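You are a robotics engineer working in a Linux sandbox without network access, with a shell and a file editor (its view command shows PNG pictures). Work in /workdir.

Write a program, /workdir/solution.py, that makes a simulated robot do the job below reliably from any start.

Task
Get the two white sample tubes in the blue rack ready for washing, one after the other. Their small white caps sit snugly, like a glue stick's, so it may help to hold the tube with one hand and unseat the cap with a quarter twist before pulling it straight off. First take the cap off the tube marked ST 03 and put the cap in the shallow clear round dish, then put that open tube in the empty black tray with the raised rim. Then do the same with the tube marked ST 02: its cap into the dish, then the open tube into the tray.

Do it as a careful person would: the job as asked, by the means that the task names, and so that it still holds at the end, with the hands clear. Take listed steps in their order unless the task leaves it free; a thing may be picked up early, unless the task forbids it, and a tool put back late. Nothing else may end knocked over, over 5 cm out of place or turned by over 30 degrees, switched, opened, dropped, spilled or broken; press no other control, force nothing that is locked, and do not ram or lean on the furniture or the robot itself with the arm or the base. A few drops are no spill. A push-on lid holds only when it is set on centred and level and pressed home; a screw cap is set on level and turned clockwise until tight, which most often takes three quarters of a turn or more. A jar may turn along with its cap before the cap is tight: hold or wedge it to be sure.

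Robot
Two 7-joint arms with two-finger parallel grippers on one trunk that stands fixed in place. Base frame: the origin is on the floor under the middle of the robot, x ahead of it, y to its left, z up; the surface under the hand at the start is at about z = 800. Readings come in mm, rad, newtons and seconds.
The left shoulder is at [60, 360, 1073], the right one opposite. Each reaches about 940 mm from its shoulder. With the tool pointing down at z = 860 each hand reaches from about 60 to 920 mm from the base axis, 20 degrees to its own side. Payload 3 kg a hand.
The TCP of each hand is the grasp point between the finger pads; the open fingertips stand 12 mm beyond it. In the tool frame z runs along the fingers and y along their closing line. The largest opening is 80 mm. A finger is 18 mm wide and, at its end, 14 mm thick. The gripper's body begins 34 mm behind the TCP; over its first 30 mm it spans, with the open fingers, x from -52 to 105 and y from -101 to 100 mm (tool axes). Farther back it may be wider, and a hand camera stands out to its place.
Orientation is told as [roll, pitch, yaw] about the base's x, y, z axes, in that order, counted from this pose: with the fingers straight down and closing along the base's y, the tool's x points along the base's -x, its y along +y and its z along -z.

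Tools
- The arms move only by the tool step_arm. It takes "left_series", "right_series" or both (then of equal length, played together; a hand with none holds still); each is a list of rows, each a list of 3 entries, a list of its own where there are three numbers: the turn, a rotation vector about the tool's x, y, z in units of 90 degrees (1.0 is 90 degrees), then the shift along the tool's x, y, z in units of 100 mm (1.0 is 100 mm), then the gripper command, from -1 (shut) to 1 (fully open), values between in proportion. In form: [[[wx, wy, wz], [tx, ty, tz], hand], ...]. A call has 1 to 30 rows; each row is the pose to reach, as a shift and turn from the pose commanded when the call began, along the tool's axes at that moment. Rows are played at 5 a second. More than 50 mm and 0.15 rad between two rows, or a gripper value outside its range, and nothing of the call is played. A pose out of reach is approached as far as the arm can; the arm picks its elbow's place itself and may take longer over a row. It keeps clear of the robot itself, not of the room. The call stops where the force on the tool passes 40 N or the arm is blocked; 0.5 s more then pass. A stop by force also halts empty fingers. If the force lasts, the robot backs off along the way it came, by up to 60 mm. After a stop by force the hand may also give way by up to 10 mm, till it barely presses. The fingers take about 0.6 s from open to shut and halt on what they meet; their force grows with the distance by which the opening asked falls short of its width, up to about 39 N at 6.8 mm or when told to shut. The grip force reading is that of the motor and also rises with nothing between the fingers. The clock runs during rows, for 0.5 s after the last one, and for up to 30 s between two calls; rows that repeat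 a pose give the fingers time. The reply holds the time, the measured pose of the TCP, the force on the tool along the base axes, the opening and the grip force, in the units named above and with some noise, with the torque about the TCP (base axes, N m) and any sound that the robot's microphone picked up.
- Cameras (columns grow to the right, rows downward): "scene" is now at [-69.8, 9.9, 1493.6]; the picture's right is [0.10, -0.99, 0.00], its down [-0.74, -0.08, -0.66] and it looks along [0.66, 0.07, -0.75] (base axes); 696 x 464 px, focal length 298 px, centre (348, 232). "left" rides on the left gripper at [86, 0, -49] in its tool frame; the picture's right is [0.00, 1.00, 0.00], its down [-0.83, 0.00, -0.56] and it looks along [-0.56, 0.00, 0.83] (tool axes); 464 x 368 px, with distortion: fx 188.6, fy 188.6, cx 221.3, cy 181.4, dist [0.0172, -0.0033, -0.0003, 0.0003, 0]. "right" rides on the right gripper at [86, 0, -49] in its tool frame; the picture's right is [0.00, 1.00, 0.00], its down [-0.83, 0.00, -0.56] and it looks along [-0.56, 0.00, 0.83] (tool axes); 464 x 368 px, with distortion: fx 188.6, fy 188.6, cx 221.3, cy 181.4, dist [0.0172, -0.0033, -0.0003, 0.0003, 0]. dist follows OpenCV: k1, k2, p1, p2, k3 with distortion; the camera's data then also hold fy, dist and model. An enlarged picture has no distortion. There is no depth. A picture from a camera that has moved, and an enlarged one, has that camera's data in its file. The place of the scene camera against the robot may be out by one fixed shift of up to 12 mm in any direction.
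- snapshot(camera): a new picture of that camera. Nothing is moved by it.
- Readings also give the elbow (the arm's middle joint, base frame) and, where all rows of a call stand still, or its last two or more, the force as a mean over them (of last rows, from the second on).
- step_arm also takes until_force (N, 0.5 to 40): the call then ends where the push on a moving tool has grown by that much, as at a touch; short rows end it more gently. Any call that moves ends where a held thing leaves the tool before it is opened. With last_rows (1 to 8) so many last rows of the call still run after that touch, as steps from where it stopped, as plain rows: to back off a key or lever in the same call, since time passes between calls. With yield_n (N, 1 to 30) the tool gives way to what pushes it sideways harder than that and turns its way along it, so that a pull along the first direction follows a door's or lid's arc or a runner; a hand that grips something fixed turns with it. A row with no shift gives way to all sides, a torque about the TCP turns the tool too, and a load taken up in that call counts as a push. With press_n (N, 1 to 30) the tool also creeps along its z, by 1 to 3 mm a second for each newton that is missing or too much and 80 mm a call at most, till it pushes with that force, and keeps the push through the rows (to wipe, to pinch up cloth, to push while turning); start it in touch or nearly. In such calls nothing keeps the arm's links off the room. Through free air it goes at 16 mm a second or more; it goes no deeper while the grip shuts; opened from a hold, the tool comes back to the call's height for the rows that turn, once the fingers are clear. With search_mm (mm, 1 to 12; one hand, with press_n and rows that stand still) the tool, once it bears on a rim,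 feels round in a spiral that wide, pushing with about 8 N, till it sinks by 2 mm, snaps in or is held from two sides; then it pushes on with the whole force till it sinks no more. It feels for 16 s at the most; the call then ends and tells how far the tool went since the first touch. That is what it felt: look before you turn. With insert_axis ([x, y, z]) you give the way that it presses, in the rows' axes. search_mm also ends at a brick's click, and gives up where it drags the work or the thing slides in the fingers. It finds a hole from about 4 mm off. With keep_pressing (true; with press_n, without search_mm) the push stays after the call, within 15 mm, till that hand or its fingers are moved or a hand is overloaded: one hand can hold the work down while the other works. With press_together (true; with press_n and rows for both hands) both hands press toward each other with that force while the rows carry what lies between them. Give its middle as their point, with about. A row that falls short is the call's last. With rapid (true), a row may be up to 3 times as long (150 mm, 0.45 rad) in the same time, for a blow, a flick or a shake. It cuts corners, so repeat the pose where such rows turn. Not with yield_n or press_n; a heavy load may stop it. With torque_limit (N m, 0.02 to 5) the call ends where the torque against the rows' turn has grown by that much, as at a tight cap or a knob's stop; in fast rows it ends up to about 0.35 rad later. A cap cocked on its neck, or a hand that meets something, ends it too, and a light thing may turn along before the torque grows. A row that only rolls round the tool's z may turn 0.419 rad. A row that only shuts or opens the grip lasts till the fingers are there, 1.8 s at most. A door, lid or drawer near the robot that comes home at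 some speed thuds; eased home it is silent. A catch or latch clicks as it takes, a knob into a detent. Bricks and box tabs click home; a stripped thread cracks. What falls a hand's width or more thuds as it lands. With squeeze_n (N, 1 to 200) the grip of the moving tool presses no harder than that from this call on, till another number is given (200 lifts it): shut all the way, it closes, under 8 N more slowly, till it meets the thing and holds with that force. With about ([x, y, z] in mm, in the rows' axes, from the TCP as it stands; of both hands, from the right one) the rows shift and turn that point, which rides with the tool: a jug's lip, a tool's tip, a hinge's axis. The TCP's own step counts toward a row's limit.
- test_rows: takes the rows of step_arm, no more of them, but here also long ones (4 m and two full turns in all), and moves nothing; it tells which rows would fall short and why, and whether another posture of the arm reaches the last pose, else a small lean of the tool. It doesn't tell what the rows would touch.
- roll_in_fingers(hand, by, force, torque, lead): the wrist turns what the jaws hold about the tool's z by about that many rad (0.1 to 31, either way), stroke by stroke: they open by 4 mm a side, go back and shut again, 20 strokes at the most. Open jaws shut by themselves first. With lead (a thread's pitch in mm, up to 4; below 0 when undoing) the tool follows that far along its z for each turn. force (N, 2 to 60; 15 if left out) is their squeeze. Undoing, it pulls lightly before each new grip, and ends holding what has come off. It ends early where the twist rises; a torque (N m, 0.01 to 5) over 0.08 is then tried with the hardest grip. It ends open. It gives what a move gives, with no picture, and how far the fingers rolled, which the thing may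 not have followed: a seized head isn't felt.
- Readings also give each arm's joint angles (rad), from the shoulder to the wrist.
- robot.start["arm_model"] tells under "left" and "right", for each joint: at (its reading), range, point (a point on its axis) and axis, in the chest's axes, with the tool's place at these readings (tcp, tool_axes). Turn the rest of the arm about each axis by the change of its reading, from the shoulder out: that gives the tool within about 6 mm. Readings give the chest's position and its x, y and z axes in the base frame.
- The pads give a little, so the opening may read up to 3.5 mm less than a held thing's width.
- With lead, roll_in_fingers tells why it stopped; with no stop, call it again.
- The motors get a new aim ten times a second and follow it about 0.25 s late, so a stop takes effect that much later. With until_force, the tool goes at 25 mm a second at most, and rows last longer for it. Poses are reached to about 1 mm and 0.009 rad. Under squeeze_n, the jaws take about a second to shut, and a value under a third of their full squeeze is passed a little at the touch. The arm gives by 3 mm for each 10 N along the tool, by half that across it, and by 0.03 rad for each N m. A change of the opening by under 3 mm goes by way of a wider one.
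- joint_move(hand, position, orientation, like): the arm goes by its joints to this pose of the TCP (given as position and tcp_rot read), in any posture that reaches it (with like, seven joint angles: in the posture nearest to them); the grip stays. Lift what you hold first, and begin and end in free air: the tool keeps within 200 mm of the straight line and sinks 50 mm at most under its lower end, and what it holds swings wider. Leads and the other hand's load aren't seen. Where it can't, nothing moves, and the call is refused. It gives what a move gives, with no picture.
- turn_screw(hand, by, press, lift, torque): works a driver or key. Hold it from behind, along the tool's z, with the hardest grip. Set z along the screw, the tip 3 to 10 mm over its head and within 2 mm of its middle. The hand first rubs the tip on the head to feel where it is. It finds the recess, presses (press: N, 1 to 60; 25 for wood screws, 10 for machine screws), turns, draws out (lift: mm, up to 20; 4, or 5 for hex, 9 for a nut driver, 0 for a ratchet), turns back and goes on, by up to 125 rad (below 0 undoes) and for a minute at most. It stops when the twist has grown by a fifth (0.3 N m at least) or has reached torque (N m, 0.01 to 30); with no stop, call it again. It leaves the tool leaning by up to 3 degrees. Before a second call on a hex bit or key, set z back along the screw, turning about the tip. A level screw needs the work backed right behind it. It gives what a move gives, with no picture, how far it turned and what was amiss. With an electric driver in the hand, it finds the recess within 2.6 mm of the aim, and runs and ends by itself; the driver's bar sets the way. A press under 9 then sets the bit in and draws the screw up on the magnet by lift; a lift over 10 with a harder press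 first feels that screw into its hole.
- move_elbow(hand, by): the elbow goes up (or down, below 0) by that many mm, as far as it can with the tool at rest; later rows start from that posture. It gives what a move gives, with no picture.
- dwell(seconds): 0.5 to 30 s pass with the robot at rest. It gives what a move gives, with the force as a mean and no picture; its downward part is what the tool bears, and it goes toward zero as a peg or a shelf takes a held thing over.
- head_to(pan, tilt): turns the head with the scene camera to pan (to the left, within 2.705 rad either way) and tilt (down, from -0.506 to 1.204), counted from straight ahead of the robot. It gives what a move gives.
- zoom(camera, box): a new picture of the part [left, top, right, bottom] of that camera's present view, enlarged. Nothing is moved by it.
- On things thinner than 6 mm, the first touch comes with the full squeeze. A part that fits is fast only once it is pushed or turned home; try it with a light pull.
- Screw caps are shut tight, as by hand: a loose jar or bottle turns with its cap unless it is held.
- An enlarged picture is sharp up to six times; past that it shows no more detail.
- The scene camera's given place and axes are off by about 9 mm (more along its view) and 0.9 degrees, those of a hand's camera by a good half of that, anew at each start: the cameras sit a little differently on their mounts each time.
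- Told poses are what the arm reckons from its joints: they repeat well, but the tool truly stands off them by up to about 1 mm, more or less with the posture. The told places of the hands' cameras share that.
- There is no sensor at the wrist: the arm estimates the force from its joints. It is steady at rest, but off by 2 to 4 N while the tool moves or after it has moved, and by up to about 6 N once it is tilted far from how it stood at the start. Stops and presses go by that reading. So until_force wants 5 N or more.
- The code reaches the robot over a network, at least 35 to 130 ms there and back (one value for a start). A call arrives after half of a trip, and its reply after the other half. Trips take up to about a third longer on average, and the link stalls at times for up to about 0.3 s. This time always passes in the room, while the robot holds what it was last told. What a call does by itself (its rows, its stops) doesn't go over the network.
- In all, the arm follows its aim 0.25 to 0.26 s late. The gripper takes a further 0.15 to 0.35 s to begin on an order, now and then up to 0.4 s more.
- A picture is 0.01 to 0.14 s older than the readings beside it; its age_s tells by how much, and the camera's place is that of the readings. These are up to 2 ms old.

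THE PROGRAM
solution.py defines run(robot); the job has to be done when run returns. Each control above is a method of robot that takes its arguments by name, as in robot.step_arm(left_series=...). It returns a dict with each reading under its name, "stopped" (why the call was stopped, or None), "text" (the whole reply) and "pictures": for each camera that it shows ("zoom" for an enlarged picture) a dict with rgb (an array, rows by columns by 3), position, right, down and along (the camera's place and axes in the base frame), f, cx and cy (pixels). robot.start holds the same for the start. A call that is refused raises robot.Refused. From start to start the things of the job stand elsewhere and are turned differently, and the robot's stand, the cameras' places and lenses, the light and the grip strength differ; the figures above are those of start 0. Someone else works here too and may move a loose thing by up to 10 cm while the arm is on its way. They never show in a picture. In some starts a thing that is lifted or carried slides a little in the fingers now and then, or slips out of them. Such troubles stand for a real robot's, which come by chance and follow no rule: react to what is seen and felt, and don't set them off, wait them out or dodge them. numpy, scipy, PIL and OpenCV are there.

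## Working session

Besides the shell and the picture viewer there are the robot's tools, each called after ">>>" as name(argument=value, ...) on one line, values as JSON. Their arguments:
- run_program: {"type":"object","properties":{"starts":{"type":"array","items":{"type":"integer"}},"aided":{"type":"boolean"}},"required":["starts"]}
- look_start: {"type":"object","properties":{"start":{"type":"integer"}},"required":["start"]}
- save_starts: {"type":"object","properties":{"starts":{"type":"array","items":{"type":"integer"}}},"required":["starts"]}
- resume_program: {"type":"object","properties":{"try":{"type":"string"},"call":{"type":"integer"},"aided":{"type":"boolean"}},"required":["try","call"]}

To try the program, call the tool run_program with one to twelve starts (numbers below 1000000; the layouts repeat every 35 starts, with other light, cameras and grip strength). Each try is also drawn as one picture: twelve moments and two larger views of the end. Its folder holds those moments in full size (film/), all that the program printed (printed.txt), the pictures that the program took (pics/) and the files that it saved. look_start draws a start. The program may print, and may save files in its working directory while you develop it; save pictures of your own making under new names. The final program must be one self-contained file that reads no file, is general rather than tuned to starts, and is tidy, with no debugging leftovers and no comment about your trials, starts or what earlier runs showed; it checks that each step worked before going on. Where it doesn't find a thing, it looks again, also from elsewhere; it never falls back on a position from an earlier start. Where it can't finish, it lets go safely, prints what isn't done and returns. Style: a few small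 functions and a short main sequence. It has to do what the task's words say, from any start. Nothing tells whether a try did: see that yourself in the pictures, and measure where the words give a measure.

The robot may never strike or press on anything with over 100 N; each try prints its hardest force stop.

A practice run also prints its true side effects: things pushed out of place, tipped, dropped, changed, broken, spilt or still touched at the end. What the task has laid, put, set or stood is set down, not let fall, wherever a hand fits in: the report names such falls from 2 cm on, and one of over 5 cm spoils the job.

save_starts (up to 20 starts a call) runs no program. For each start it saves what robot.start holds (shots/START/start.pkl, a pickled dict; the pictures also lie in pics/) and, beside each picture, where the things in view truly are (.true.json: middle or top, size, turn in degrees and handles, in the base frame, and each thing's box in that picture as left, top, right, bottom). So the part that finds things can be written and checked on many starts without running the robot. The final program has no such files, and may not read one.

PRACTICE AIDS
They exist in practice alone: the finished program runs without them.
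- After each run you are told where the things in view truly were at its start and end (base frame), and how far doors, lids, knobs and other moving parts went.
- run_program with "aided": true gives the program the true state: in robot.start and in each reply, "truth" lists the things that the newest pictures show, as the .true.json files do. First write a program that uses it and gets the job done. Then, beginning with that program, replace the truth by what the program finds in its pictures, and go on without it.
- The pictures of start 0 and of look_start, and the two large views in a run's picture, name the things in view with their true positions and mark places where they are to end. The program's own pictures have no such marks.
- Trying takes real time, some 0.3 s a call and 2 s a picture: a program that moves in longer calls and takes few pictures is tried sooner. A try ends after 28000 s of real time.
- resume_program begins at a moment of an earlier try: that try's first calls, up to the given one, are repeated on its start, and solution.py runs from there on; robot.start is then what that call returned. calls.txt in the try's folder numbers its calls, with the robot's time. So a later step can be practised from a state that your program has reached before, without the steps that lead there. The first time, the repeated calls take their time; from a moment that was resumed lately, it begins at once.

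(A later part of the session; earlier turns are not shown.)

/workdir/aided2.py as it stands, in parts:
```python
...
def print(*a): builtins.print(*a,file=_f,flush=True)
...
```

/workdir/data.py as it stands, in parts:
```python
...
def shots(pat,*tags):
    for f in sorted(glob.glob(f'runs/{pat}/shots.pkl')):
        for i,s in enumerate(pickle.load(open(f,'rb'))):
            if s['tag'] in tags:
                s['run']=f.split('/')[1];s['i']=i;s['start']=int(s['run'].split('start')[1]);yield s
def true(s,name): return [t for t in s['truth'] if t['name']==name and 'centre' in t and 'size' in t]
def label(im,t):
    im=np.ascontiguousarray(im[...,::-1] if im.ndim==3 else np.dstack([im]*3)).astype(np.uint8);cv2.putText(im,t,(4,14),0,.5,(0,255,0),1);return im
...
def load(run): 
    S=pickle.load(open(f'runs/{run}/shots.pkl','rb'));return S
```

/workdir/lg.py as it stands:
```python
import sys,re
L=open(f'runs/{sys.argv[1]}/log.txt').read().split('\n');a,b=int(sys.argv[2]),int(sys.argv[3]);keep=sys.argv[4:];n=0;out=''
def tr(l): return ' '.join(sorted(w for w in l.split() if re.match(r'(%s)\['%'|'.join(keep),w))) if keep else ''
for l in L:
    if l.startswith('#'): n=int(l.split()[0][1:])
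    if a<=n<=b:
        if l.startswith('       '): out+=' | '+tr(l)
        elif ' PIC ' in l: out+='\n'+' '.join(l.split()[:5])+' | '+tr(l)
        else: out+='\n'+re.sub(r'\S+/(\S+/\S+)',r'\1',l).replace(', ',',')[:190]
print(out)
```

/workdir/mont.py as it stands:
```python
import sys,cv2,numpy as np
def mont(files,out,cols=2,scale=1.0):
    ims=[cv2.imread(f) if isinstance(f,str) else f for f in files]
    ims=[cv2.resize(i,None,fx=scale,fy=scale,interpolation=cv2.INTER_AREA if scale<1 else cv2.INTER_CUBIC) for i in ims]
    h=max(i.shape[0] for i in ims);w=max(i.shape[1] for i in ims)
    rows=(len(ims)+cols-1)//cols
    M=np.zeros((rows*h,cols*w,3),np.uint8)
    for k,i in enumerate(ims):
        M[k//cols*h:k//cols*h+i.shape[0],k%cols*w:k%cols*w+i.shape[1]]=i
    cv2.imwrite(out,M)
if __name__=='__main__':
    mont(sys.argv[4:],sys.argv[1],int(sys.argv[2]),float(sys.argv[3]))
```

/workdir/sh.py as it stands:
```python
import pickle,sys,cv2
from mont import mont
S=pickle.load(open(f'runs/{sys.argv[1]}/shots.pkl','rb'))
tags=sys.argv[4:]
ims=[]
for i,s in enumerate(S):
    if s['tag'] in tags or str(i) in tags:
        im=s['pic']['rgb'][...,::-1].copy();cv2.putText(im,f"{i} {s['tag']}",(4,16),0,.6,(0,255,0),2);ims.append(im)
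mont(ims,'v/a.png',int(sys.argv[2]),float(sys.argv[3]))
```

```bash
cd /workdir && python sm.py 028_start71; python lg.py 028_start71 105 130 tube tray
```

```text
== 028_start71 g 38.5  tubes [-17, -47]z829 [345, 377]z903 caps r213z995t0 r10z812t0 moved rack2 dish0 tray2  Stopped: the left hand met something on its way down. Not done: put ST 03 in the tray; take the cap off ST 02; put the c
      #127 134.5 left put_tube/lay_tube/lower  [454.6, 416.5, 836.8] F [-0.7, 0.2, -1.8] w 17.3 37.7 q[-0.1,0.1,-0.0,2.8,0.1,0.3,-0.6] STOP stopped in row 4 (left hand): the force on the tool changed by as 
      #127 TROUBLE the left hand met something on its way down
      #137 150.4 left put_tube/lay_tube/lower  [460.2, 413.3, 834.3] F [0.0, 1.4, 0.8] w 17.0 37.6 q[-0.1,0.1,-0.0,2.7,0.1,0.3,-0.6] STOP stopped in row 5 (left hand): the force on the tool changed by as mu
      #137 TROUBLE the left hand met something on its way down
      #147 166.2 left put_tube/lay_tube/lower  [455.0, 415.8, 834.6] F [0.2, -0.7, -0.8] w 17.0 38.3 q[-0.1,0.1,-0.0,2.8,0.1,0.3,-0.6] STOP stopped in row 5 (left hand): the force on the tool changed by as 
      #147 TROUBLE the left hand met something on its way down
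      #157 182.0 left put_tube/lay_tube/lower  [457.4, 415.2, 834.6] F [-0.7, 0.1, 0.8] w 17.0 38.2 q[-0.1,0.1,-0.0,2.7,0.1,0.3,-0.6] STOP stopped in row 5 (left hand): the force on the tool changed by as m
      #157 TROUBLE the left hand met something on its way down
      #167 197.9 left put_tube/lay_tube/lower  [458.1, 415.4, 834.4] F [-0.3, -0.9, 0.9] w 17.0 38.0 q[-0.1,0.1,0.0,2.7,0.1,0.3,-0.6] STOP stopped in row 5 (left hand): the force on the tool changed by as m
      #167 TROUBLE the left hand met something on its way down
      #171 217.7 left finish/lower  [470.0, 400.1, 834.0] F [-0.6, -0.3, 0.5] w 17.0 37.9 q[-0.1,0.1,-0.0,2.7,0.0,0.3,-1.6] STOP stopped in row 6 (left hand): the force on the tool changed by as much as was

#105 PIC 30 scene put_tube/take_tube/overview | tray[509,359,812]/-111/0 tube[734,-165,903]/-100/0 tube[736,-100,903]/-80/0
#106 105.7 right survey/overview head_to [479.8,-400.1,1219.5] F [0.5,0.6,-0.3] w 30.7 0.1   | tray[509,359,812]/-111/0 tube[734,-165,903]/-100/0 tube[736,-100,903]/-80/0
#107 PIC 31 scene face_rack/survey/overview | tray[509,359,812]/-111/0 tube[734,-165,903]/-100/0 tube[736,-100,903]/-80/0
   FIT fit_rack [548.25,382.0,-0.36] -0.08
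   FIT fit_rack [745.75,-77.5,1.59] 0.16
#108 109.8 left face_rack/jump joint_move [575.4,-17.7,1060.0] F [-0.5,-1.7,0.6] w 49.9 0.0 q[0.7,0.1,-0.0,2.2,-1.7,0.6,-1.1]  | tube[734,-165,903]/-100/0 tube[736,-100,903]/-80/0
#109 110.8 left face_rack/fingers  [575.4,-17.8,1060.1] F [-0.8,-1.9,0.9] w 49.9 0.0 q[0.7,0.1,-0.0,2.2,-1.7,0.6,-1.1]  | tube[734,-165,903]/-100/0 tube[736,-100,903]/-80/0
#110 PIC 32 left take_tube/find_tube/face_rack | tube[734,-165,903]/-100/0 tube[736,-100,903]/-80/0
   FIT fit_rack [733.0,-67.0,-1.57] 0.28
#111 113.1 left inspect/views_of  [649.2,-100.4,919.2] F [-2.8,-2.8,1.9] w 49.9 0.1 q[0.8,0.7,-0.0,1.8,-2.2,1.1,-0.5]  | tube[734,-165,903]/-100/0 tube[736,-100,903]/-80/0
#112 PIC 33 left find_tube/inspect/views_of | tube[734,-165,903]/-100/0 tube[736,-100,903]/-80/0
#114 114.5 left inspect/views_of  [650.9,-186.2,919.9] F [-1.9,-0.6,0.7] w 49.9 0.1 q[0.9,0.9,0.0,1.5,-2.1,1.1,-0.7]  | tube[734,-165,903]/-100/0 tube[736,-100,903]/-80/0
#115 PIC 34 left find_tube/inspect/views_of | tube[734,-165,903]/-100/0 tube[736,-100,903]/-80/0
   FIT fit_standing [733.68,-165.23,903.75] 0.24
   FIT fit_standing [733.68,-165.23,903.75] 0.18
#117 116.9 left take_tube/grip_tube  [729.8,-164.9,913.7] F [-1.7,-2.0,1.5] w 49.9 0.0 q[0.8,1.0,-0.0,1.3,-2.1,1.0,-0.7]  | tube[734,-165,903]/-100/0 tube[736,-100,903]/-80/0
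#118 118.5 left grip_tube/fingers  [729.9,-164.8,913.2] F [-2.1,-2.1,1.5] w 17.6 38.5 q[0.8,1.0,-0.0,1.3,-2.1,1.0,-0.7]  | tube[734,-165,903]/-100/0 tube[736,-100,903]/-80/0
#119 121.2 left put_tube/take_tube  [730.9,-164.4,1060.3] F [-2.4,-1.9,0.4] w 17.6 38.2 q[0.8,0.8,-0.0,1.3,-2.0,0.9,-0.9]  | tube[735,-164,1050]/-100/0 tube[736,-100,903]/-80/0
#120 122.7 left take_tube/leave_rack  [619.8,-163.6,1074.7] F [-1.1,-2.0,1.1] w 17.6 38.2 q[0.9,0.5,0.1,1.7,-2.0,1.1,-0.8]  | tube[624,-164,1065]/-100/0 tube[736,-100,903]/-80/0
#121 124.5 left take_tube/leave_rack  [576.0,-17.6,1061.3] F [-1.2,-2.3,-0.3] w 17.6 37.9 q[0.7,0.1,0.0,2.2,-1.7,0.6,-1.1]  | tube[575,-17,1051]/-99/29 tube[736,-100,903]/-80/0
#122 127.8 left swing_over/jump joint_move [482.7,355.8,1060.1] F [1.3,-0.1,-1.4] w 17.6 37.8 q[-0.1,-0.4,0.1,2.5,0.0,1.0,-0.4]  | tray[509,359,812]/-111/0 tube[492,353,1056]/70/90 tube[736,-100,903]/-80/0
#123 129.6 left lay_tube/over_tray  [482.8,355.9,920.5] F [-1.2,-0.4,-0.2] w 17.6 38.1 q[-0.1,-0.1,0.1,2.6,0.0,0.6,-0.3]  | tray[509,359,812]/-111/0 tube[492,353,916]/70/90 tube[736,-100,903]/-80/0
#124 PIC 35 left lay_tube/over_tray/look_past_tube | tray[509,359,812]/-111/0 tube[492,353,916]/70/90 tube[736,-100,903]/-80/0
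   FIT fit_tray [507.5,359.38,-0.38] 0.28
   FIT fit_held [-70.62,0.0,1.5] 0.04
#125 130.9 left put_tube/lay_tube  [454.3,415.9,882.3] F [-0.2,-1.2,-0.3] w 17.6 37.8 q[-0.1,-0.1,-0.0,2.8,0.1,0.4,-0.6]  | tray[509,359,812]/-111/0 tube[463,412,879]/69/93 tube[736,-100,903]/-80/0
#126 133.0 left lay_tube/lower  [454.1,416.4,843.2] F [-0.7,0.1,-1.0] w 17.6 37.4 q[-0.1,0.1,-0.0,2.8,0.1,0.3,-0.6]  | tray[509,359,812]/-111/0 tube[463,413,840]/69/93 tube[736,-100,903]/-80/0
#127 134.5 left lay_tube/lower  [454.6,416.5,836.8] F [-0.7,0.2,-1.8] w 17.3 37.7 q[-0.1,0.1,-0.0,2.8,0.1,0.3,-0.6] STOP stopped in row 4 (left hand): the force on the tool changed by as muc | tray[509,359,812]/-111/0 tube[464,413,832]/67/87 tube[736,-100,903]/-80/0
TROUBLE the left hand met something on its way down
#128 136.3 left park_left/rise  [454.6,416.2,1060.3] F [-1.6,0.0,-2.5] w 17.3 38.2 q[-0.1,-0.5,-0.0,2.6,0.0,1.0,-0.6]  | tray[509,359,812]/-111/0 tube[464,412,1056]/67/86 tube[736,-100,903]/-80/0
#129 138.5 left park_left/jump joint_move [470.0,399.8,1180.3] F [-0.1,0.4,-1.2] w 17.0 37.9 q[-0.1,-0.5,-0.0,2.3,-0.0,1.3,-1.6]  | tray[509,359,812]/-111/0 tube[471,390,1175]/3/84 tube[736,-100,903]/-80/0
#130 139.6 right survey/overview head_to [479.7,-400.1,1219.5] F [1.5,0.6,-1.5] w 30.7 0.1   | tray[509,359,812]/-111/0 tube[471,390,1175]/3/84 tube[736,-100,903]/-80/0
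```

```bash
cd /workdir && grep -h fit_held runs/028_*/log.txt | tr '\n' ' '; python sh.py 028_start71 3 1.0 look_past_tube
```

```text
   FIT fit_held [-9.25, 0.0, 1.5] 0.19    FIT fit_held [-13.75, 0.0, 1.5] 0.18    FIT fit_held [-8.75, 0.0, 1.5] 0.29    FIT fit_held [-7.75, 0.0, 1.5] 0.28    FIT fit_held [-8.38, 0.0, 1.5] 0.17    FIT fit_held [-7.88, 0.0, 1.5] 0.23    FIT fit_held [-9.38, 0.0, 1.5] 0.24    FIT fit_held [-8.75, 0.0, 1.5] 0.25    FIT fit_held [-8.38, 0.0, 1.5] 0.3    FIT fit_held [-40.0, 0.0, 1.5] 0.14    FIT fit_held [-70.62, 0.0, 1.5] 0.04    FIT fit_held [-12.75, 0.0, 1.5] -0.03    FIT fit_held [-69.88, 0.0, 1.5] 0.03    FIT fit_held [-13.12, 0.0, 1.5] -0.02    FIT fit_held [-68.62, 0.0, 1.5] -0.0    FIT fit_held [-9.5, 0.0, 1.5] 0.24    FIT fit_held [-8.88, 0.0, 1.5] 0.24    FIT fit_held [-8.0, 0.0, 1.5] 0.22    FIT fit_held [-8.0, 0.0, 1.5] 0.22    FIT fit_held [-8.38, 0.0, 1.5] 0.27    FIT fit_held [-9.88, 0.0, 1.5] 0.28    FIT fit_held [-12.62, 0.0, 1.5] 0.19    FIT fit_held [-9.0, 0.0, 1.5] 0.19    FIT fit_held [-7.25, 0.0, 1.5] 0.21    FIT fit_held [-9.62, 0.0, 1.5] 0.24    FIT fit_held [-16.5, 0.0, 1.5] 0.21    FIT fit_held [-8.62, 0.0, 1.5] 0.26    FIT fit_held [-9.0, 0.0, 1.5] 0.27 
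```

View /workdir/v/a.png

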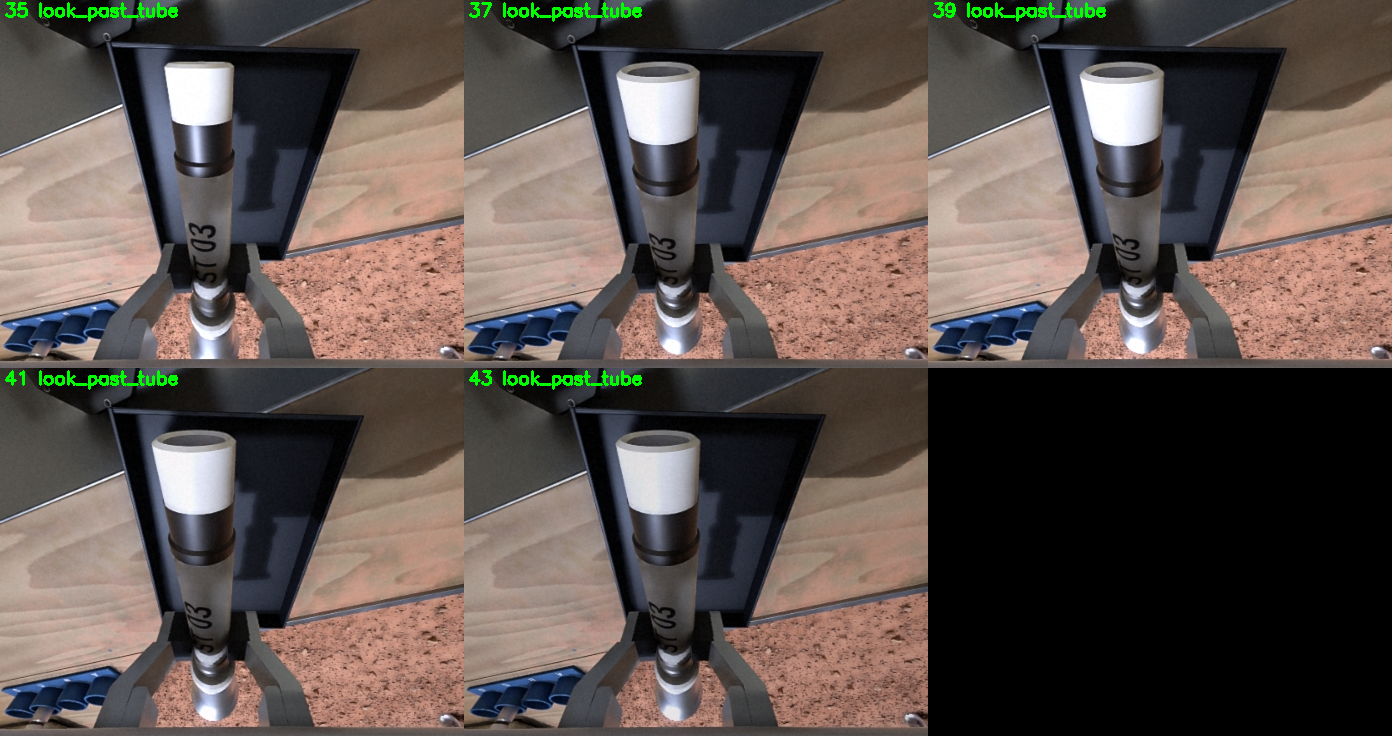

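```bash
cd /workdir && cat data.py; cat t18.py | head -40; python - <<'E'
import pickle,glob,collections
c=collections.Counter()
for f in glob.glob('runs/*/shots.pkl'):
    try: S=pickle.load(open(f,'rb'))
    except Exception as e: continue
    for s in S:
        if isinstance(s,dict) and 'path' in s and ('lay_tube' in s['path'] or 'over_tray' in s['path'] or 'put_tube' in s['path']): c[(f.split('/')[1][:3],s['tag'])]+=1
print(sorted(c.items()))
E
```

```text
import pickle,glob,numpy as np,cv2
from mont import mont
def shots(pat,*tags):
    for f in sorted(glob.glob(f'runs/{pat}/shots.pkl')):
        for i,s in enumerate(pickle.load(open(f,'rb'))):
            if s['tag'] in tags:
                s['run']=f.split('/')[1];s['i']=i;s['start']=int(s['run'].split('start')[1]);yield s
def true(s,name): return [t for t in s['truth'] if t['name']==name and 'centre' in t and 'size' in t]
def label(im,t):
    im=np.ascontiguousarray(im[...,::-1] if im.ndim==3 else np.dstack([im]*3)).astype(np.uint8);cv2.putText(im,t,(4,14),0,.5,(0,255,0),1);return im
_c={}
def fixed(s):
    import t2
    from scipy.spatial.transform import Rotation
    c=s['cam'];p=dict(s['pic'])
    if c=='scene': return p
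    k=s['start'],c
    if k not in _c:
        d=pickle.load(open(f'shots/{s["start"]}/start.pkl','rb'))
        _c[k]=t2.calib(d['pictures'][c],np.array(d[c+'_position']),Rotation.from_euler('xyz',d[c+'_tcp_rot']).as_matrix()@t2.DOWN,d[c+'_grip_width'],(8.6,-6,.2,9.2))[0]
    p['position']=p['position']+s['axes']@_c[k];return p
def plan(p,c,half,step,z):
    import vis
    G=vis.grid(c[0]+np.arange(half,-half,-step),c[1]+np.arange(half,-half,-step),[z])[:,:,0]
    u,v=vis.pixels(p,G);return cv2.remap(p['rgb'],np.float32(u-.5),np.float32(v-.5),1)
def fixed2(s):
    import main
    if 'shift' not in s: return main.layered(fixed(s))
    p=dict(s['pic'])
    if s['shift'] is not None: p['position']=p['position']+s['axes']@s['shift']
    return main.layered(p)
def load(run): 
    S=pickle.load(open(f'runs/{run}/shots.pkl','rb'));return S
from data import *
import main
from main import *
def score(pic,poses,slack,foot):
    m,ax=at(poses,LYING),heading(poses[:,2])-0.06*UP;slack+=1.5
    s=tube_score(pic,m,ax,slack)
    if not foot: return s
    fr=tube_frames(pic,m,ax);f=0
    for side in(-1,1):
        edge=m[:,None]+np.r_[points(np.arange(-80,-44,7),[11.5*side],[0]),points([-33,-28],[14*side],[0])]@fr
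        f=f+contrast(pic,'white',edge,-side*slack*fr[:,1:2])/2
    return (3*s+f)/4
R={0:[],1:[]}
for s in shots('02[1-4]*','put_tube','pick_up_tube'):
    if s['cam']!='left': continue
    T=[t for t in true(s,'sample tube') if t['tilt']>60]
    if not T: continue
    t=min(T,key=lambda t:np.linalg.norm(np.array(t['centre'])[:2]-s['pos'][:2]));c=np.array(t['centre'],float);p=fixed2(s);o=''
    for foot in(0,1):
        b,q=search(lambda a,k:score(p,a,k,foot),at(c,0),(16,16,3.3),(4,4,.08),0)
        f,qf=search(lambda a,k:score(p,a,k,foot),at(b,b[2]+np.pi)+58*heading(b[2]),(16,16,.3),(4,4,.08),0)
        R[foot].append((q,qf));o+=f' {np.round(b-c)[:2]} {q:.2f} {qf:.2f} |'
    if t['tilt']!=94 or q<.62: print(s['run'],t['tilt'],o)
for k in R: A=np.array(R[k]);print(k,len(A),A.min(0).round(2),A.mean(0).round(2),A.max(0).round(2),(A[:,0]-A[:,1]).min().round(2))
[(('019', 'find_tube'), 9), (('019', 'lift_tube'), 3), (('019', 'look_past_tube'), 10), (('019', 'put_tube'), 2), (('019', 'survey'), 5), (('021', 'find_tube'), 9), (('021', 'look_past_tube'), 8), (('021', 'overview'), 9), (('021', 'put_tube'), 2), (('021', 'take_tube'), 3), (('022', 'find_tube'), 42), (('022', 'look_past_tube'), 15), (('022', 'overview'), 28), (('022', 'put_tube'), 14), (('022', 'take_tube'), 14), (('023', 'look_past_tube'), 9), (('023', 'overview'), 16), (('023', 'put_tube'), 8), (('023', 'take_tube'), 8), (('024', 'look_past_tube'), 23), (('024', 'overview'), 48), (('024', 'pick_up_tube'), 6), (('024', 'put_tube'), 15), (('024', 'take_tube'), 20), (('027', 'look_past_tube'), 19), (('027', 'overview'), 26), (('027', 'pick_up_tube'), 2), (('027', 'put_tube'), 10), (('028', 'look_past_tube'), 36), (('028', 'overview'), 51), (('028', 'put_tube'), 22)]
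```

```bash
cd /workdir && cat > t19.py <<'E'
from data import *
import main,pickle
from main import *
D=[]
for s in shots('0[12]*','look_past_tube'):
    if s['width']<10: continue
    T=true(s,'sample tube')
    if not T: continue
    t=min(T,key=lambda t:np.linalg.norm(np.array(t['centre'])-s['pos']))
    c=(np.array(t['centre'],float)-s['pos'])@s['axes']
    if np.linalg.norm(c)>100: continue
    s['c']=c;s['tilt']=t['tilt'];D.append(s)
    print(s['run'],s['i'],c.round(0),t['tilt'],s['pos'][2].round(),s['width'],end=' | ' if len(D)%2 else '\n')
pickle.dump(D,open('held.pkl','wb'))
ims=[label(s['pic']['rgb'][20:,130:310],f"{s['run'][1:3]}_{s['start']} {s['c'][0]:.0f} {s['tilt']}") for s in D if s['pos'][2]<950 or s['c'][0]<-20]
mont(ims,'v/a.png',16,.6)
E
python t19.py
```

```text
019_start35 26 [-49.  -0.   6.] 90 1000.0 16.1 | 019_start35 27 [-49.  -0.   6.] 90 920.0 16.1
019_start35 45 [-10.  -0.   5.] 90 1000.0 16.9 | 019_start35 46 [-9. -0.  5.] 90 921.0 16.9
019_start40 26 [-9. -0.  5.] 90 1000.0 17.4 | 019_start40 27 [-9. -0.  4.] 90 920.0 17.4
019_start40 29 [-9. -1.  5.] 87 1000.0 17.1 | 019_start40 30 [-9.  0.  4.] 87 919.0 17.1
019_start40 32 [-9.  0.  5.] 78 1000.0 17.1 | 019_start40 33 [-10.  -0.   5.] 78 920.0 17.1
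021_start36 29 [-10.  -0.   7.] 90 1001.0 17.7 | 021_start36 31 [-10.   1.   8.] 90 1000.0 17.3
021_start36 33 [-10.   0.   8.] 87 1000.0 17.0 | 021_start36 35 [-10.  -0.   8.] 87 1000.0 17.0
021_start40 28 [-9. -0.  7.] 90 1000.0 17.1 | 021_start40 29 [-10.  -0.   6.] 90 920.0 17.1
021_start40 48 [-15.  -0.   3.] 90 1000.0 16.8 | 021_start40 49 [-16.  -0.   3.] 90 920.0 16.8
022_start37 28 [-11.   0.   4.] 90 920.0 17.2 | 022_start37 29 [-10.   0.   4.] 91 920.0 17.2
022_start37 48 [-11.  -0.   4.] 90 920.0 16.8 | 022_start38 28 [-8.  0.  9.] 87 920.0 17.1
022_start38 47 [-8. -0.  4.] 90 919.0 17.1 | 022_start39 28 [-11.   0.   8.] 90 920.0 17.4
022_start39 47 [-9. -0.  4.] 90 920.0 17.0 | 022_start41 28 [-10.   1.   5.] 90 920.0 16.8
022_start41 47 [-10.   1.   3.] 90 920.0 16.8 | 022_start42 32 [-8. -0.  7.] 90 920.0 17.8
022_start42 51 [-67.  -0.   2.] 88 920.0 15.7 | 022_start43 28 [-9. -0.  7.] 90 920.0 18.0
022_start43 47 [-9.  0.  6.] 90 920.0 17.1 | 022_start44 28 [-9.  1.  8.] 90 921.0 17.2
022_start44 47 [-9.  0.  3.] 90 920.0 16.7 | 023_start36 35 [-11.  -1.   4.] 90 920.0 17.3
023_start36 56 [-11.   0.   5.] 89 920.0 17.0 | 023_start36 57 [-12.  -1.   5.] 89 920.0 17.0
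023_start42 35 [-13.   1.   4.] 90 920.0 16.8 | 023_start42 56 [-14.   0.   4.] 90 920.0 16.8
023_start43 35 [-9. -0.  3.] 90 920.0 18.0 | 023_start43 56 [-10.  -0.   3.] 90 920.0 17.1
023_start45 35 [-9.  0.  4.] 90 920.0 16.9 | 023_start45 56 [-10.   0.   4.] 90 920.0 16.9
024_start46 35 [-9.  0.  4.] 90 920.0 17.5 | 024_start46 56 [-9.  1.  4.] 90 920.0 17.2
024_start46 57 [-9.  0.  4.] 90 920.0 17.2 | 024_start46 58 [-9.  0.  4.] 90 919.0 17.2
024_start47 35 [-9.  0.  3.] 90 920.0 17.0 | 024_start47 36 [-9.  0.  3.] 90 919.0 17.0
024_start47 57 [-9.  0.  2.] 90 920.0 17.0 | 024_start47 58 [-9. -0.  1.] 90 920.0 17.0
024_start48 36 [-12.  -0.   3.] 90 920.0 17.0 | 024_start50 35 [-33.   0.   7.] 85 920.0 16.6
024_start51 45 [-10.  -0.   4.] 90 919.0 17.3 | 024_start51 46 [-10.  -0.   4.] 90 920.0 17.3
024_start51 67 [-10.  -0.   4.] 90 920.0 16.8 | 024_start51 68 [-10.   0.   4.] 90 919.0 16.8
024_start52 35 [-9.  0.  5.] 90 920.0 17.2 | 024_start52 36 [-9.  0.  5.] 90 920.0 17.2
024_start52 57 [-10.  -0.   4.] 90 920.0 17.0 | 024_start55 35 [-10.   0.   3.] 90 920.0 17.2
024_start55 56 [-10.   1.   4.] 90 921.0 17.0 | 024_start56 35 [-10.  -0.   5.] 90 920.0 16.7
024_start56 56 [-10.  -0.   5.] 90 920.0 16.7 | 024_start57 36 [-10.  -0.   5.] 90 921.0 17.3
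024_start57 37 [-10.   1.   4.] 90 919.0 17.3 | 027_start48 35 [-9. -0.  4.] 90 920.0 17.8
027_start48 53 [-10.   0.   6.] 89 920.0 17.0 | 027_start49 35 [-10.   0.   4.] 90 920.0 16.8
027_start49 53 [-9. -0.  6.] 88 921.0 16.8 | 027_start50 35 [-38.  -0.   4.] 90 920.0 16.4
027_start50 53 [-13.  -0.   5.] 90 919.0 16.9 | 027_start51 35 [-9.  0.  4.] 90 919.0 17.3
027_start51 36 [-10.   0.   4.] 90 921.0 17.3 | 027_start51 37 [-10.   0.   4.] 90 919.0 17.3
027_start51 55 [-13.   0.   6.] 90 920.0 16.8 | 027_start51 56 [-13.   1.   5.] 90 919.0 16.8
027_start53 43 [-10.  -0.  -4.] 85 920.0 17.4 | 027_start53 45 [-10.   0.  -5.] 83 919.0 17.2
027_start53 47 [-10.  -0.  -5.] 83 920.0 17.2 | 027_start53 49 [-10.   0.  -3.] 83 920.0 17.0
027_start54 35 [-10.   0.   7.] 89 920.0 17.1 | 027_start54 36 [-11.   0.   7.] 89 919.0 17.1
027_start54 54 [-47.   0.   7.] 88 921.0 16.2 | 027_start54 55 [-47.   0.   7.] 88 920.0 16.2
028_start53 35 [-11.   0.   5.] 90 920.0 17.6 | 028_start53 36 [-11.  -0.   4.] 90 919.0 17.6
028_start53 54 [-14.   1.   3.] 90 920.0 16.8 | 028_start57 35 [-9.  0.  2.] 90 920.0 17.3
028_start57 36 [-9.  0.  3.] 90 920.0 17.3 | 028_start57 54 [-10.   1.   6.] 90 921.0 16.8
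028_start57 55 [-10.  -0.   6.] 90 919.0 16.8 | 028_start58 35 [-10.   0.   5.] 90 920.0 17.6
028_start58 53 [-10.   0.   5.] 90 919.0 17.2 | 028_start59 35 [-10.   1.   3.] 90 919.0 17.2
028_start59 53 [-11.   1.   5.] 90 920.0 16.8 | 028_start70 35 [-9.  0.  5.] 90 920.0 17.1
028_start70 53 [-43.   0.   6.] 90 920.0 16.2 | 028_start71 35 [-10.   0.   4.] 90 920.0 17.6
028_start71 37 [-10.   1.   5.] 83 920.0 17.0 | 028_start71 39 [-10.   0.   5.] 83 920.0 17.3
028_start71 41 [-10.   0.   5.] 83 920.0 17.0 | 028_start71 43 [-10.   1.   6.] 83 921.0 17.0
028_start72 35 [-11.  -0.   3.] 90 921.0 16.9 | 028_start72 53 [-11.   0.   4.] 91 920.0 17.1
028_start73 35 [-10.   0.   5.] 90 920.0 17.9 | 028_start73 53 [-9.  0.  5.] 90 920.0 17.0
028_start74 35 [-10.   0.   5.] 90 920.0 17.2 | 028_start74 36 [-9. -0.  4.] 90 920.0 17.2
028_start74 54 [-10.   0.   5.] 87 920.0 16.8 | 028_start74 55 [-10.   0.   5.] 87 920.0 16.8
028_start74 57 [-10.   0.   7.] 84 920.0 16.8 | 028_start74 58 [-11.  -0.   7.] 84 920.0 16.8
028_start75 35 [-10.   1.   3.] 89 920.0 17.7 | 028_start75 36 [-10.   0.   3.] 89 919.0 17.7
028_start75 58 [-10.   0.   6.] 90 921.0 17.9 | 028_start75 59 [-10.  -0.   6.] 90 920.0 17.9
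028_start76 35 [-9.  1.  4.] 90 920.0 17.4 | 028_start76 53 [-16.   0.   3.] 90 920.0 16.8
028_start77 35 [-9.  0.  7.] 90 920.0 17.2 | 028_start77 53 [-9. -0.  5.] 90 920.0 17.2
```

View /workdir/v/a.png

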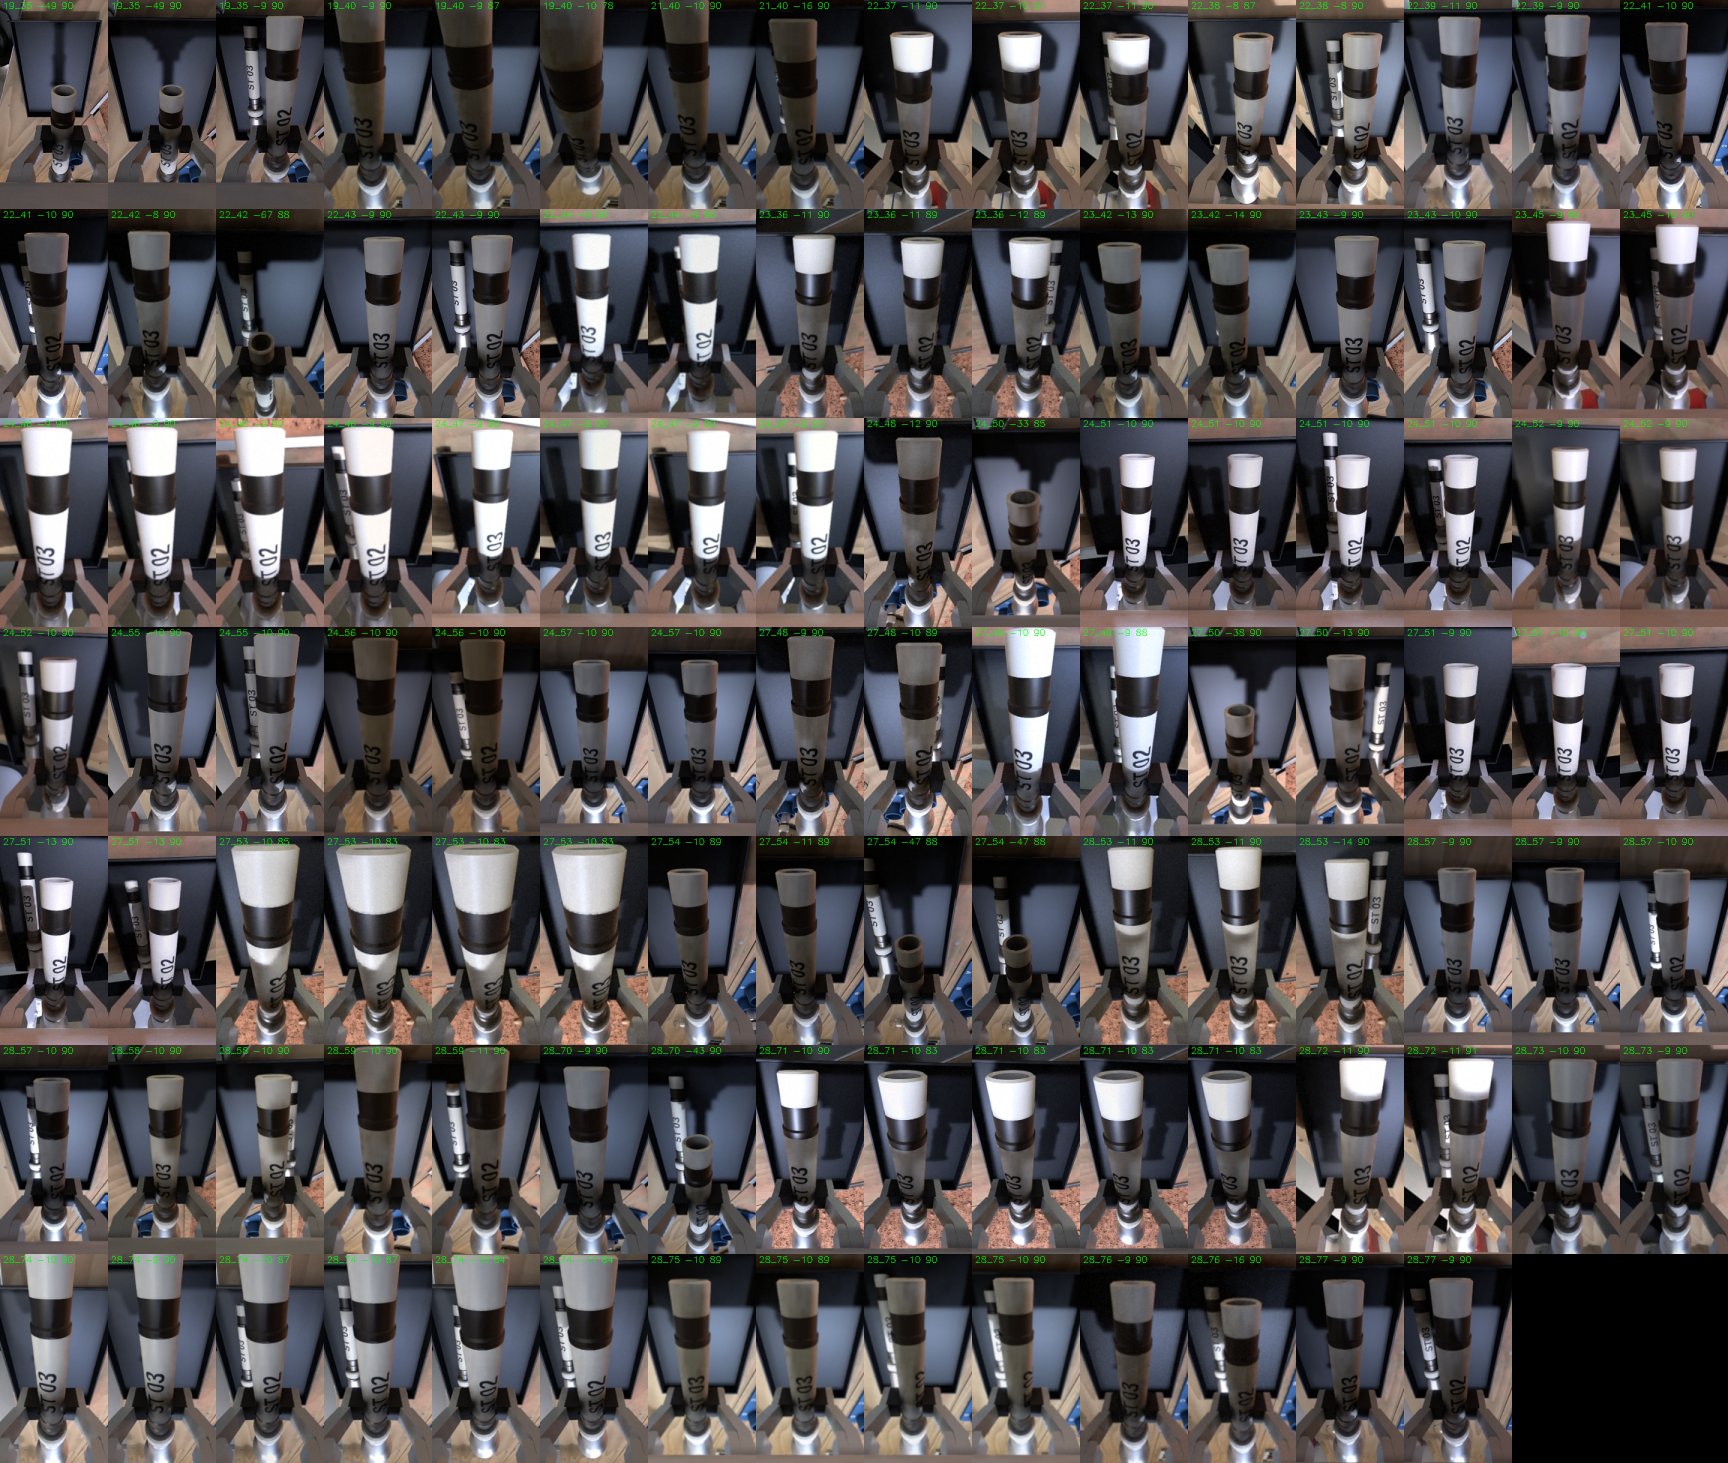

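```bash
cd /workdir && python sm.py 028_start74; grep -n "TROUBLE" runs/028_start74/log.txt; python lg.py 028_start74 196 218 tube tray | cut -c1-260
```

```text
== 028_start74 g 41.5  tubes [-39, -2]z817 [34, 1]z817 caps r14z812t0 r15z812t0 moved rack4 dish0 tray0  
      #208 234.5 left put_tube/lay_tube/lower  [425.0, 312.6, 835.1] F [-0.4, 0.1, 2.7] w 16.8 40.9 q[0.2,0.0,-0.0,2.8,0.2,0.3,-1.5] STOP stopped in row 7 (left hand): the force on the tool changed by as mu
      #208 TROUBLE the left hand met something on its way down
      #220 250.3 left put_tube/lay_tube/lower  [423.7, 317.5, 832.2] F [-1.0, 2.1, 0.9] w 16.8 40.7 q[0.2,0.0,-0.0,2.8,0.2,0.3,-1.5] STOP stopped in row 7 (left hand): the force on the tool changed by as mu
359:TROUBLE the left hand met something on its way down

#196 216.1 left take_tube/grip_tube  [630.7,-100.6,913.2] F [3.1,0.6,3.7] w 50.0 0.1 q[0.9,0.7,-0.0,1.8,-2.2,1.2,-0.5]  | tube[353,294,817]/8/94 tube[635,-100,903]/-74/0
#197 217.5 left grip_tube/fingers  [630.2,-100.5,913.0] F [4.0,0.4,4.0] w 17.1 41.5 q[0.9,0.7,-0.0,1.8,-2.2,1.2,-0.5]  | tube[353,294,817]/8/94 tube[635,-100,903]/-74/0
#198 220.1 left put_tube/take_tube  [630.1,-100.0,1059.7] F [0.9,-1.2,3.4] w 17.1 41.4 q[0.9,0.4,-0.0,1.9,-2.1,1.0,-0.7]  | tube[353,294,817]/8/94 tube[635,-100,1050]/-74/0
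#199 221.7 left take_tube/leave_rack  [508.8,-100.9,1074.7] F [3.7,-0.3,3.8] w 17.1 40.9 q[1.0,0.2,0.0,2.2,-2.0,1.2,-0.7]  | tube[353,294,817]/8/94 tube[514,-100,1065]/-74/0
#200 223.3 left take_tube/leave_rack  [462.0,9.8,1060.3] F [1.4,-1.6,1.9] w 16.9 41.0 q[0.9,-0.2,-0.0,2.5,-1.6,0.7,-1.0]  | tray[391,301,812]/7/0 tube[353,294,817]/8/94 tube[462,10,1049]/-73/28
#201 226.3 left swing_over/jump joint_move [383.8,346.5,1059.8] F [-0.3,0.5,1.6] w 16.8 40.7 q[0.1,-0.7,-0.0,2.7,-0.0,1.1,-1.4]  | tray[391,301,812]/7/0 tube[353,294,817]/8/94 tube[385,337,1054]/9/87
#202 228.1 left lay_tube/over_tray  [384.4,346.0,920.2] F [-0.2,0.2,0.4] w 16.8 40.7 q[0.1,-0.4,-0.0,2.9,-0.0,0.6,-1.4]  | tray[391,301,812]/7/0 tube[353,294,817]/8/94 tube[385,336,915]/8/87
#203 PIC 54 left lay_tube/over_tray/look_past_tube | tray[391,301,812]/7/0 tube[353,294,817]/8/94 tube[386,336,915]/8/87
   FIT fit_tray [393.75,300.62,1.69] 0.16
#204 229.2 left lay_tube/over_tray  [390.6,325.0,920.3] F [-2.1,1.4,0.3] w 16.8 40.8 q[0.1,-0.4,-0.0,2.9,-0.0,0.6,-1.3]  | tray[391,301,812]/7/0 tube[353,294,817]/8/94 tube[392,316,915]/8/87
#205 PIC 55 left lay_tube/over_tray/look_past_tube | tray[391,301,812]/7/0 tube[353,294,817]/8/94 tube[392,315,915]/8/87
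   FIT fit_tray [393.75,299.38,1.69] 0.24
   FIT fit_held [-9.88,0.0,1.5] 0.28
#206 230.4 left put_tube/lay_tube  [426.3,312.8,885.7] F [-2.4,1.0,1.5] w 16.8 41.2 q[0.2,-0.2,-0.0,2.8,0.1,0.4,-1.4]  | tray[391,301,812]/7/0 tube[353,294,817]/8/94 tube[427,303,881]/6/90
#207 232.6 left lay_tube/lower  [425.0,313.5,846.2] F [-1.4,1.2,1.5] w 16.8 41.2 q[0.2,-0.0,-0.0,2.8,0.2,0.3,-1.5]  | tray[391,301,812]/7/0 tube[353,294,817]/8/94 tube[426,303,840]/8/86
#208 234.5 left lay_tube/lower  [425.0,312.6,835.1] F [-0.4,0.1,2.7] w 16.8 40.9 q[0.2,0.0,-0.0,2.8,0.2,0.3,-1.5] STOP stopped in row 7 (left hand): the force on the tool changed by as much  | tray[391,301,812]/7/0 tube[353,294,817]/8/94 tube[426,302,829]/8/87
TROUBLE the left hand met something on its way down
#209 236.3 left park_left/rise  [425.0,312.7,1059.8] F [0.0,0.1,0.9] w 16.8 41.5 q[0.1,-0.6,-0.0,2.6,0.0,1.0,-1.4]  | tray[391,301,812]/7/0 tube[353,294,817]/8/94 tube[426,302,1054]/8/87
#210 237.7 left park_left/jump joint_move [469.7,400.3,1180.1] F [-0.5,-0.8,0.6] w 16.8 40.8 q[-0.1,-0.5,-0.0,2.3,-0.0,1.3,-1.6]  | tray[391,301,812]/7/0 tube[353,294,817]/8/94 tube[470,390,1173]/6/84
#211 238.8 right survey/overview head_to [480.7,-399.1,1219.4] F [0.6,0.0,-1.4] w 30.7 0.1   | tray[391,301,812]/7/0 tube[353,294,817]/8/94 tube[470,390,1173]/6/84
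#212 PIC 56 scene put_tube/survey/overview | tray[391,301,812]/7/0 tube[353,294,817]/8/94 tube[470,390,1173]/6/84
   FIT fit_tray [392.5,280.0,1.71] -0.06
   FIT fit_tray [387.5,321.25,-1.44] 0.4
#213 241.8 left swing_over/jump joint_move [384.7,346.2,1060.1] F [-0.3,-0.2,2.2] w 16.8 41.4 q[0.1,-0.7,-0.0,2.7,-0.0,1.1,-1.4]  | tray[391,301,812]/7/0 tube[353,294,817]/8/94 tube[386,336,1053]/10/84
#214 243.6 left lay_tube/over_tray  [383.2,346.0,919.8] F [-0.9,0.2,3.0] w 16.8 40.9 q[0.1,-0.4,-0.0,2.9,-0.0,0.6,-1.4]  | tray[391,301,812]/7/0 tube[353,294,817]/8/94 tube[384,336,913]/10/84
#215 PIC 57 left lay_tube/over_tray/look_past_tube | tray[391,301,812]/7/0 tube[353,294,817]/8/94 tube[385,336,913]/10/84
   FIT fit_tray [393.75,300.62,1.68] 0.16
#216 244.7 left lay_tube/over_tray  [391.0,324.5,919.7] F [-1.6,0.8,2.2] w 16.8 41.1 q[0.1,-0.4,0.0,2.9,-0.0,0.6,-1.3]  | tray[391,301,812]/7/0 tube[353,294,817]/8/94 tube[392,315,913]/9/84
#217 PIC 58 left lay_tube/over_tray/look_past_tube | tray[391,301,812]/7/0 tube[353,294,817]/8/94 tube[392,314,913]/9/84
   FIT fit_tray [392.5,301.25,1.68] 0.23
   FIT fit_held [-12.62,0.0,1.5] 0.19
#218 245.9 left put_tube/lay_tube  [424.0,318.4,886.6] F [-2.5,0.2,2.0] w 16.8 41.3 q[0.2,-0.2,-0.0,2.8,0.1,0.5,-1.4]  | tray[391,301,812]/7/0 tube[353,294,817]/8/94 tube[425,308,881]/8/87
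```

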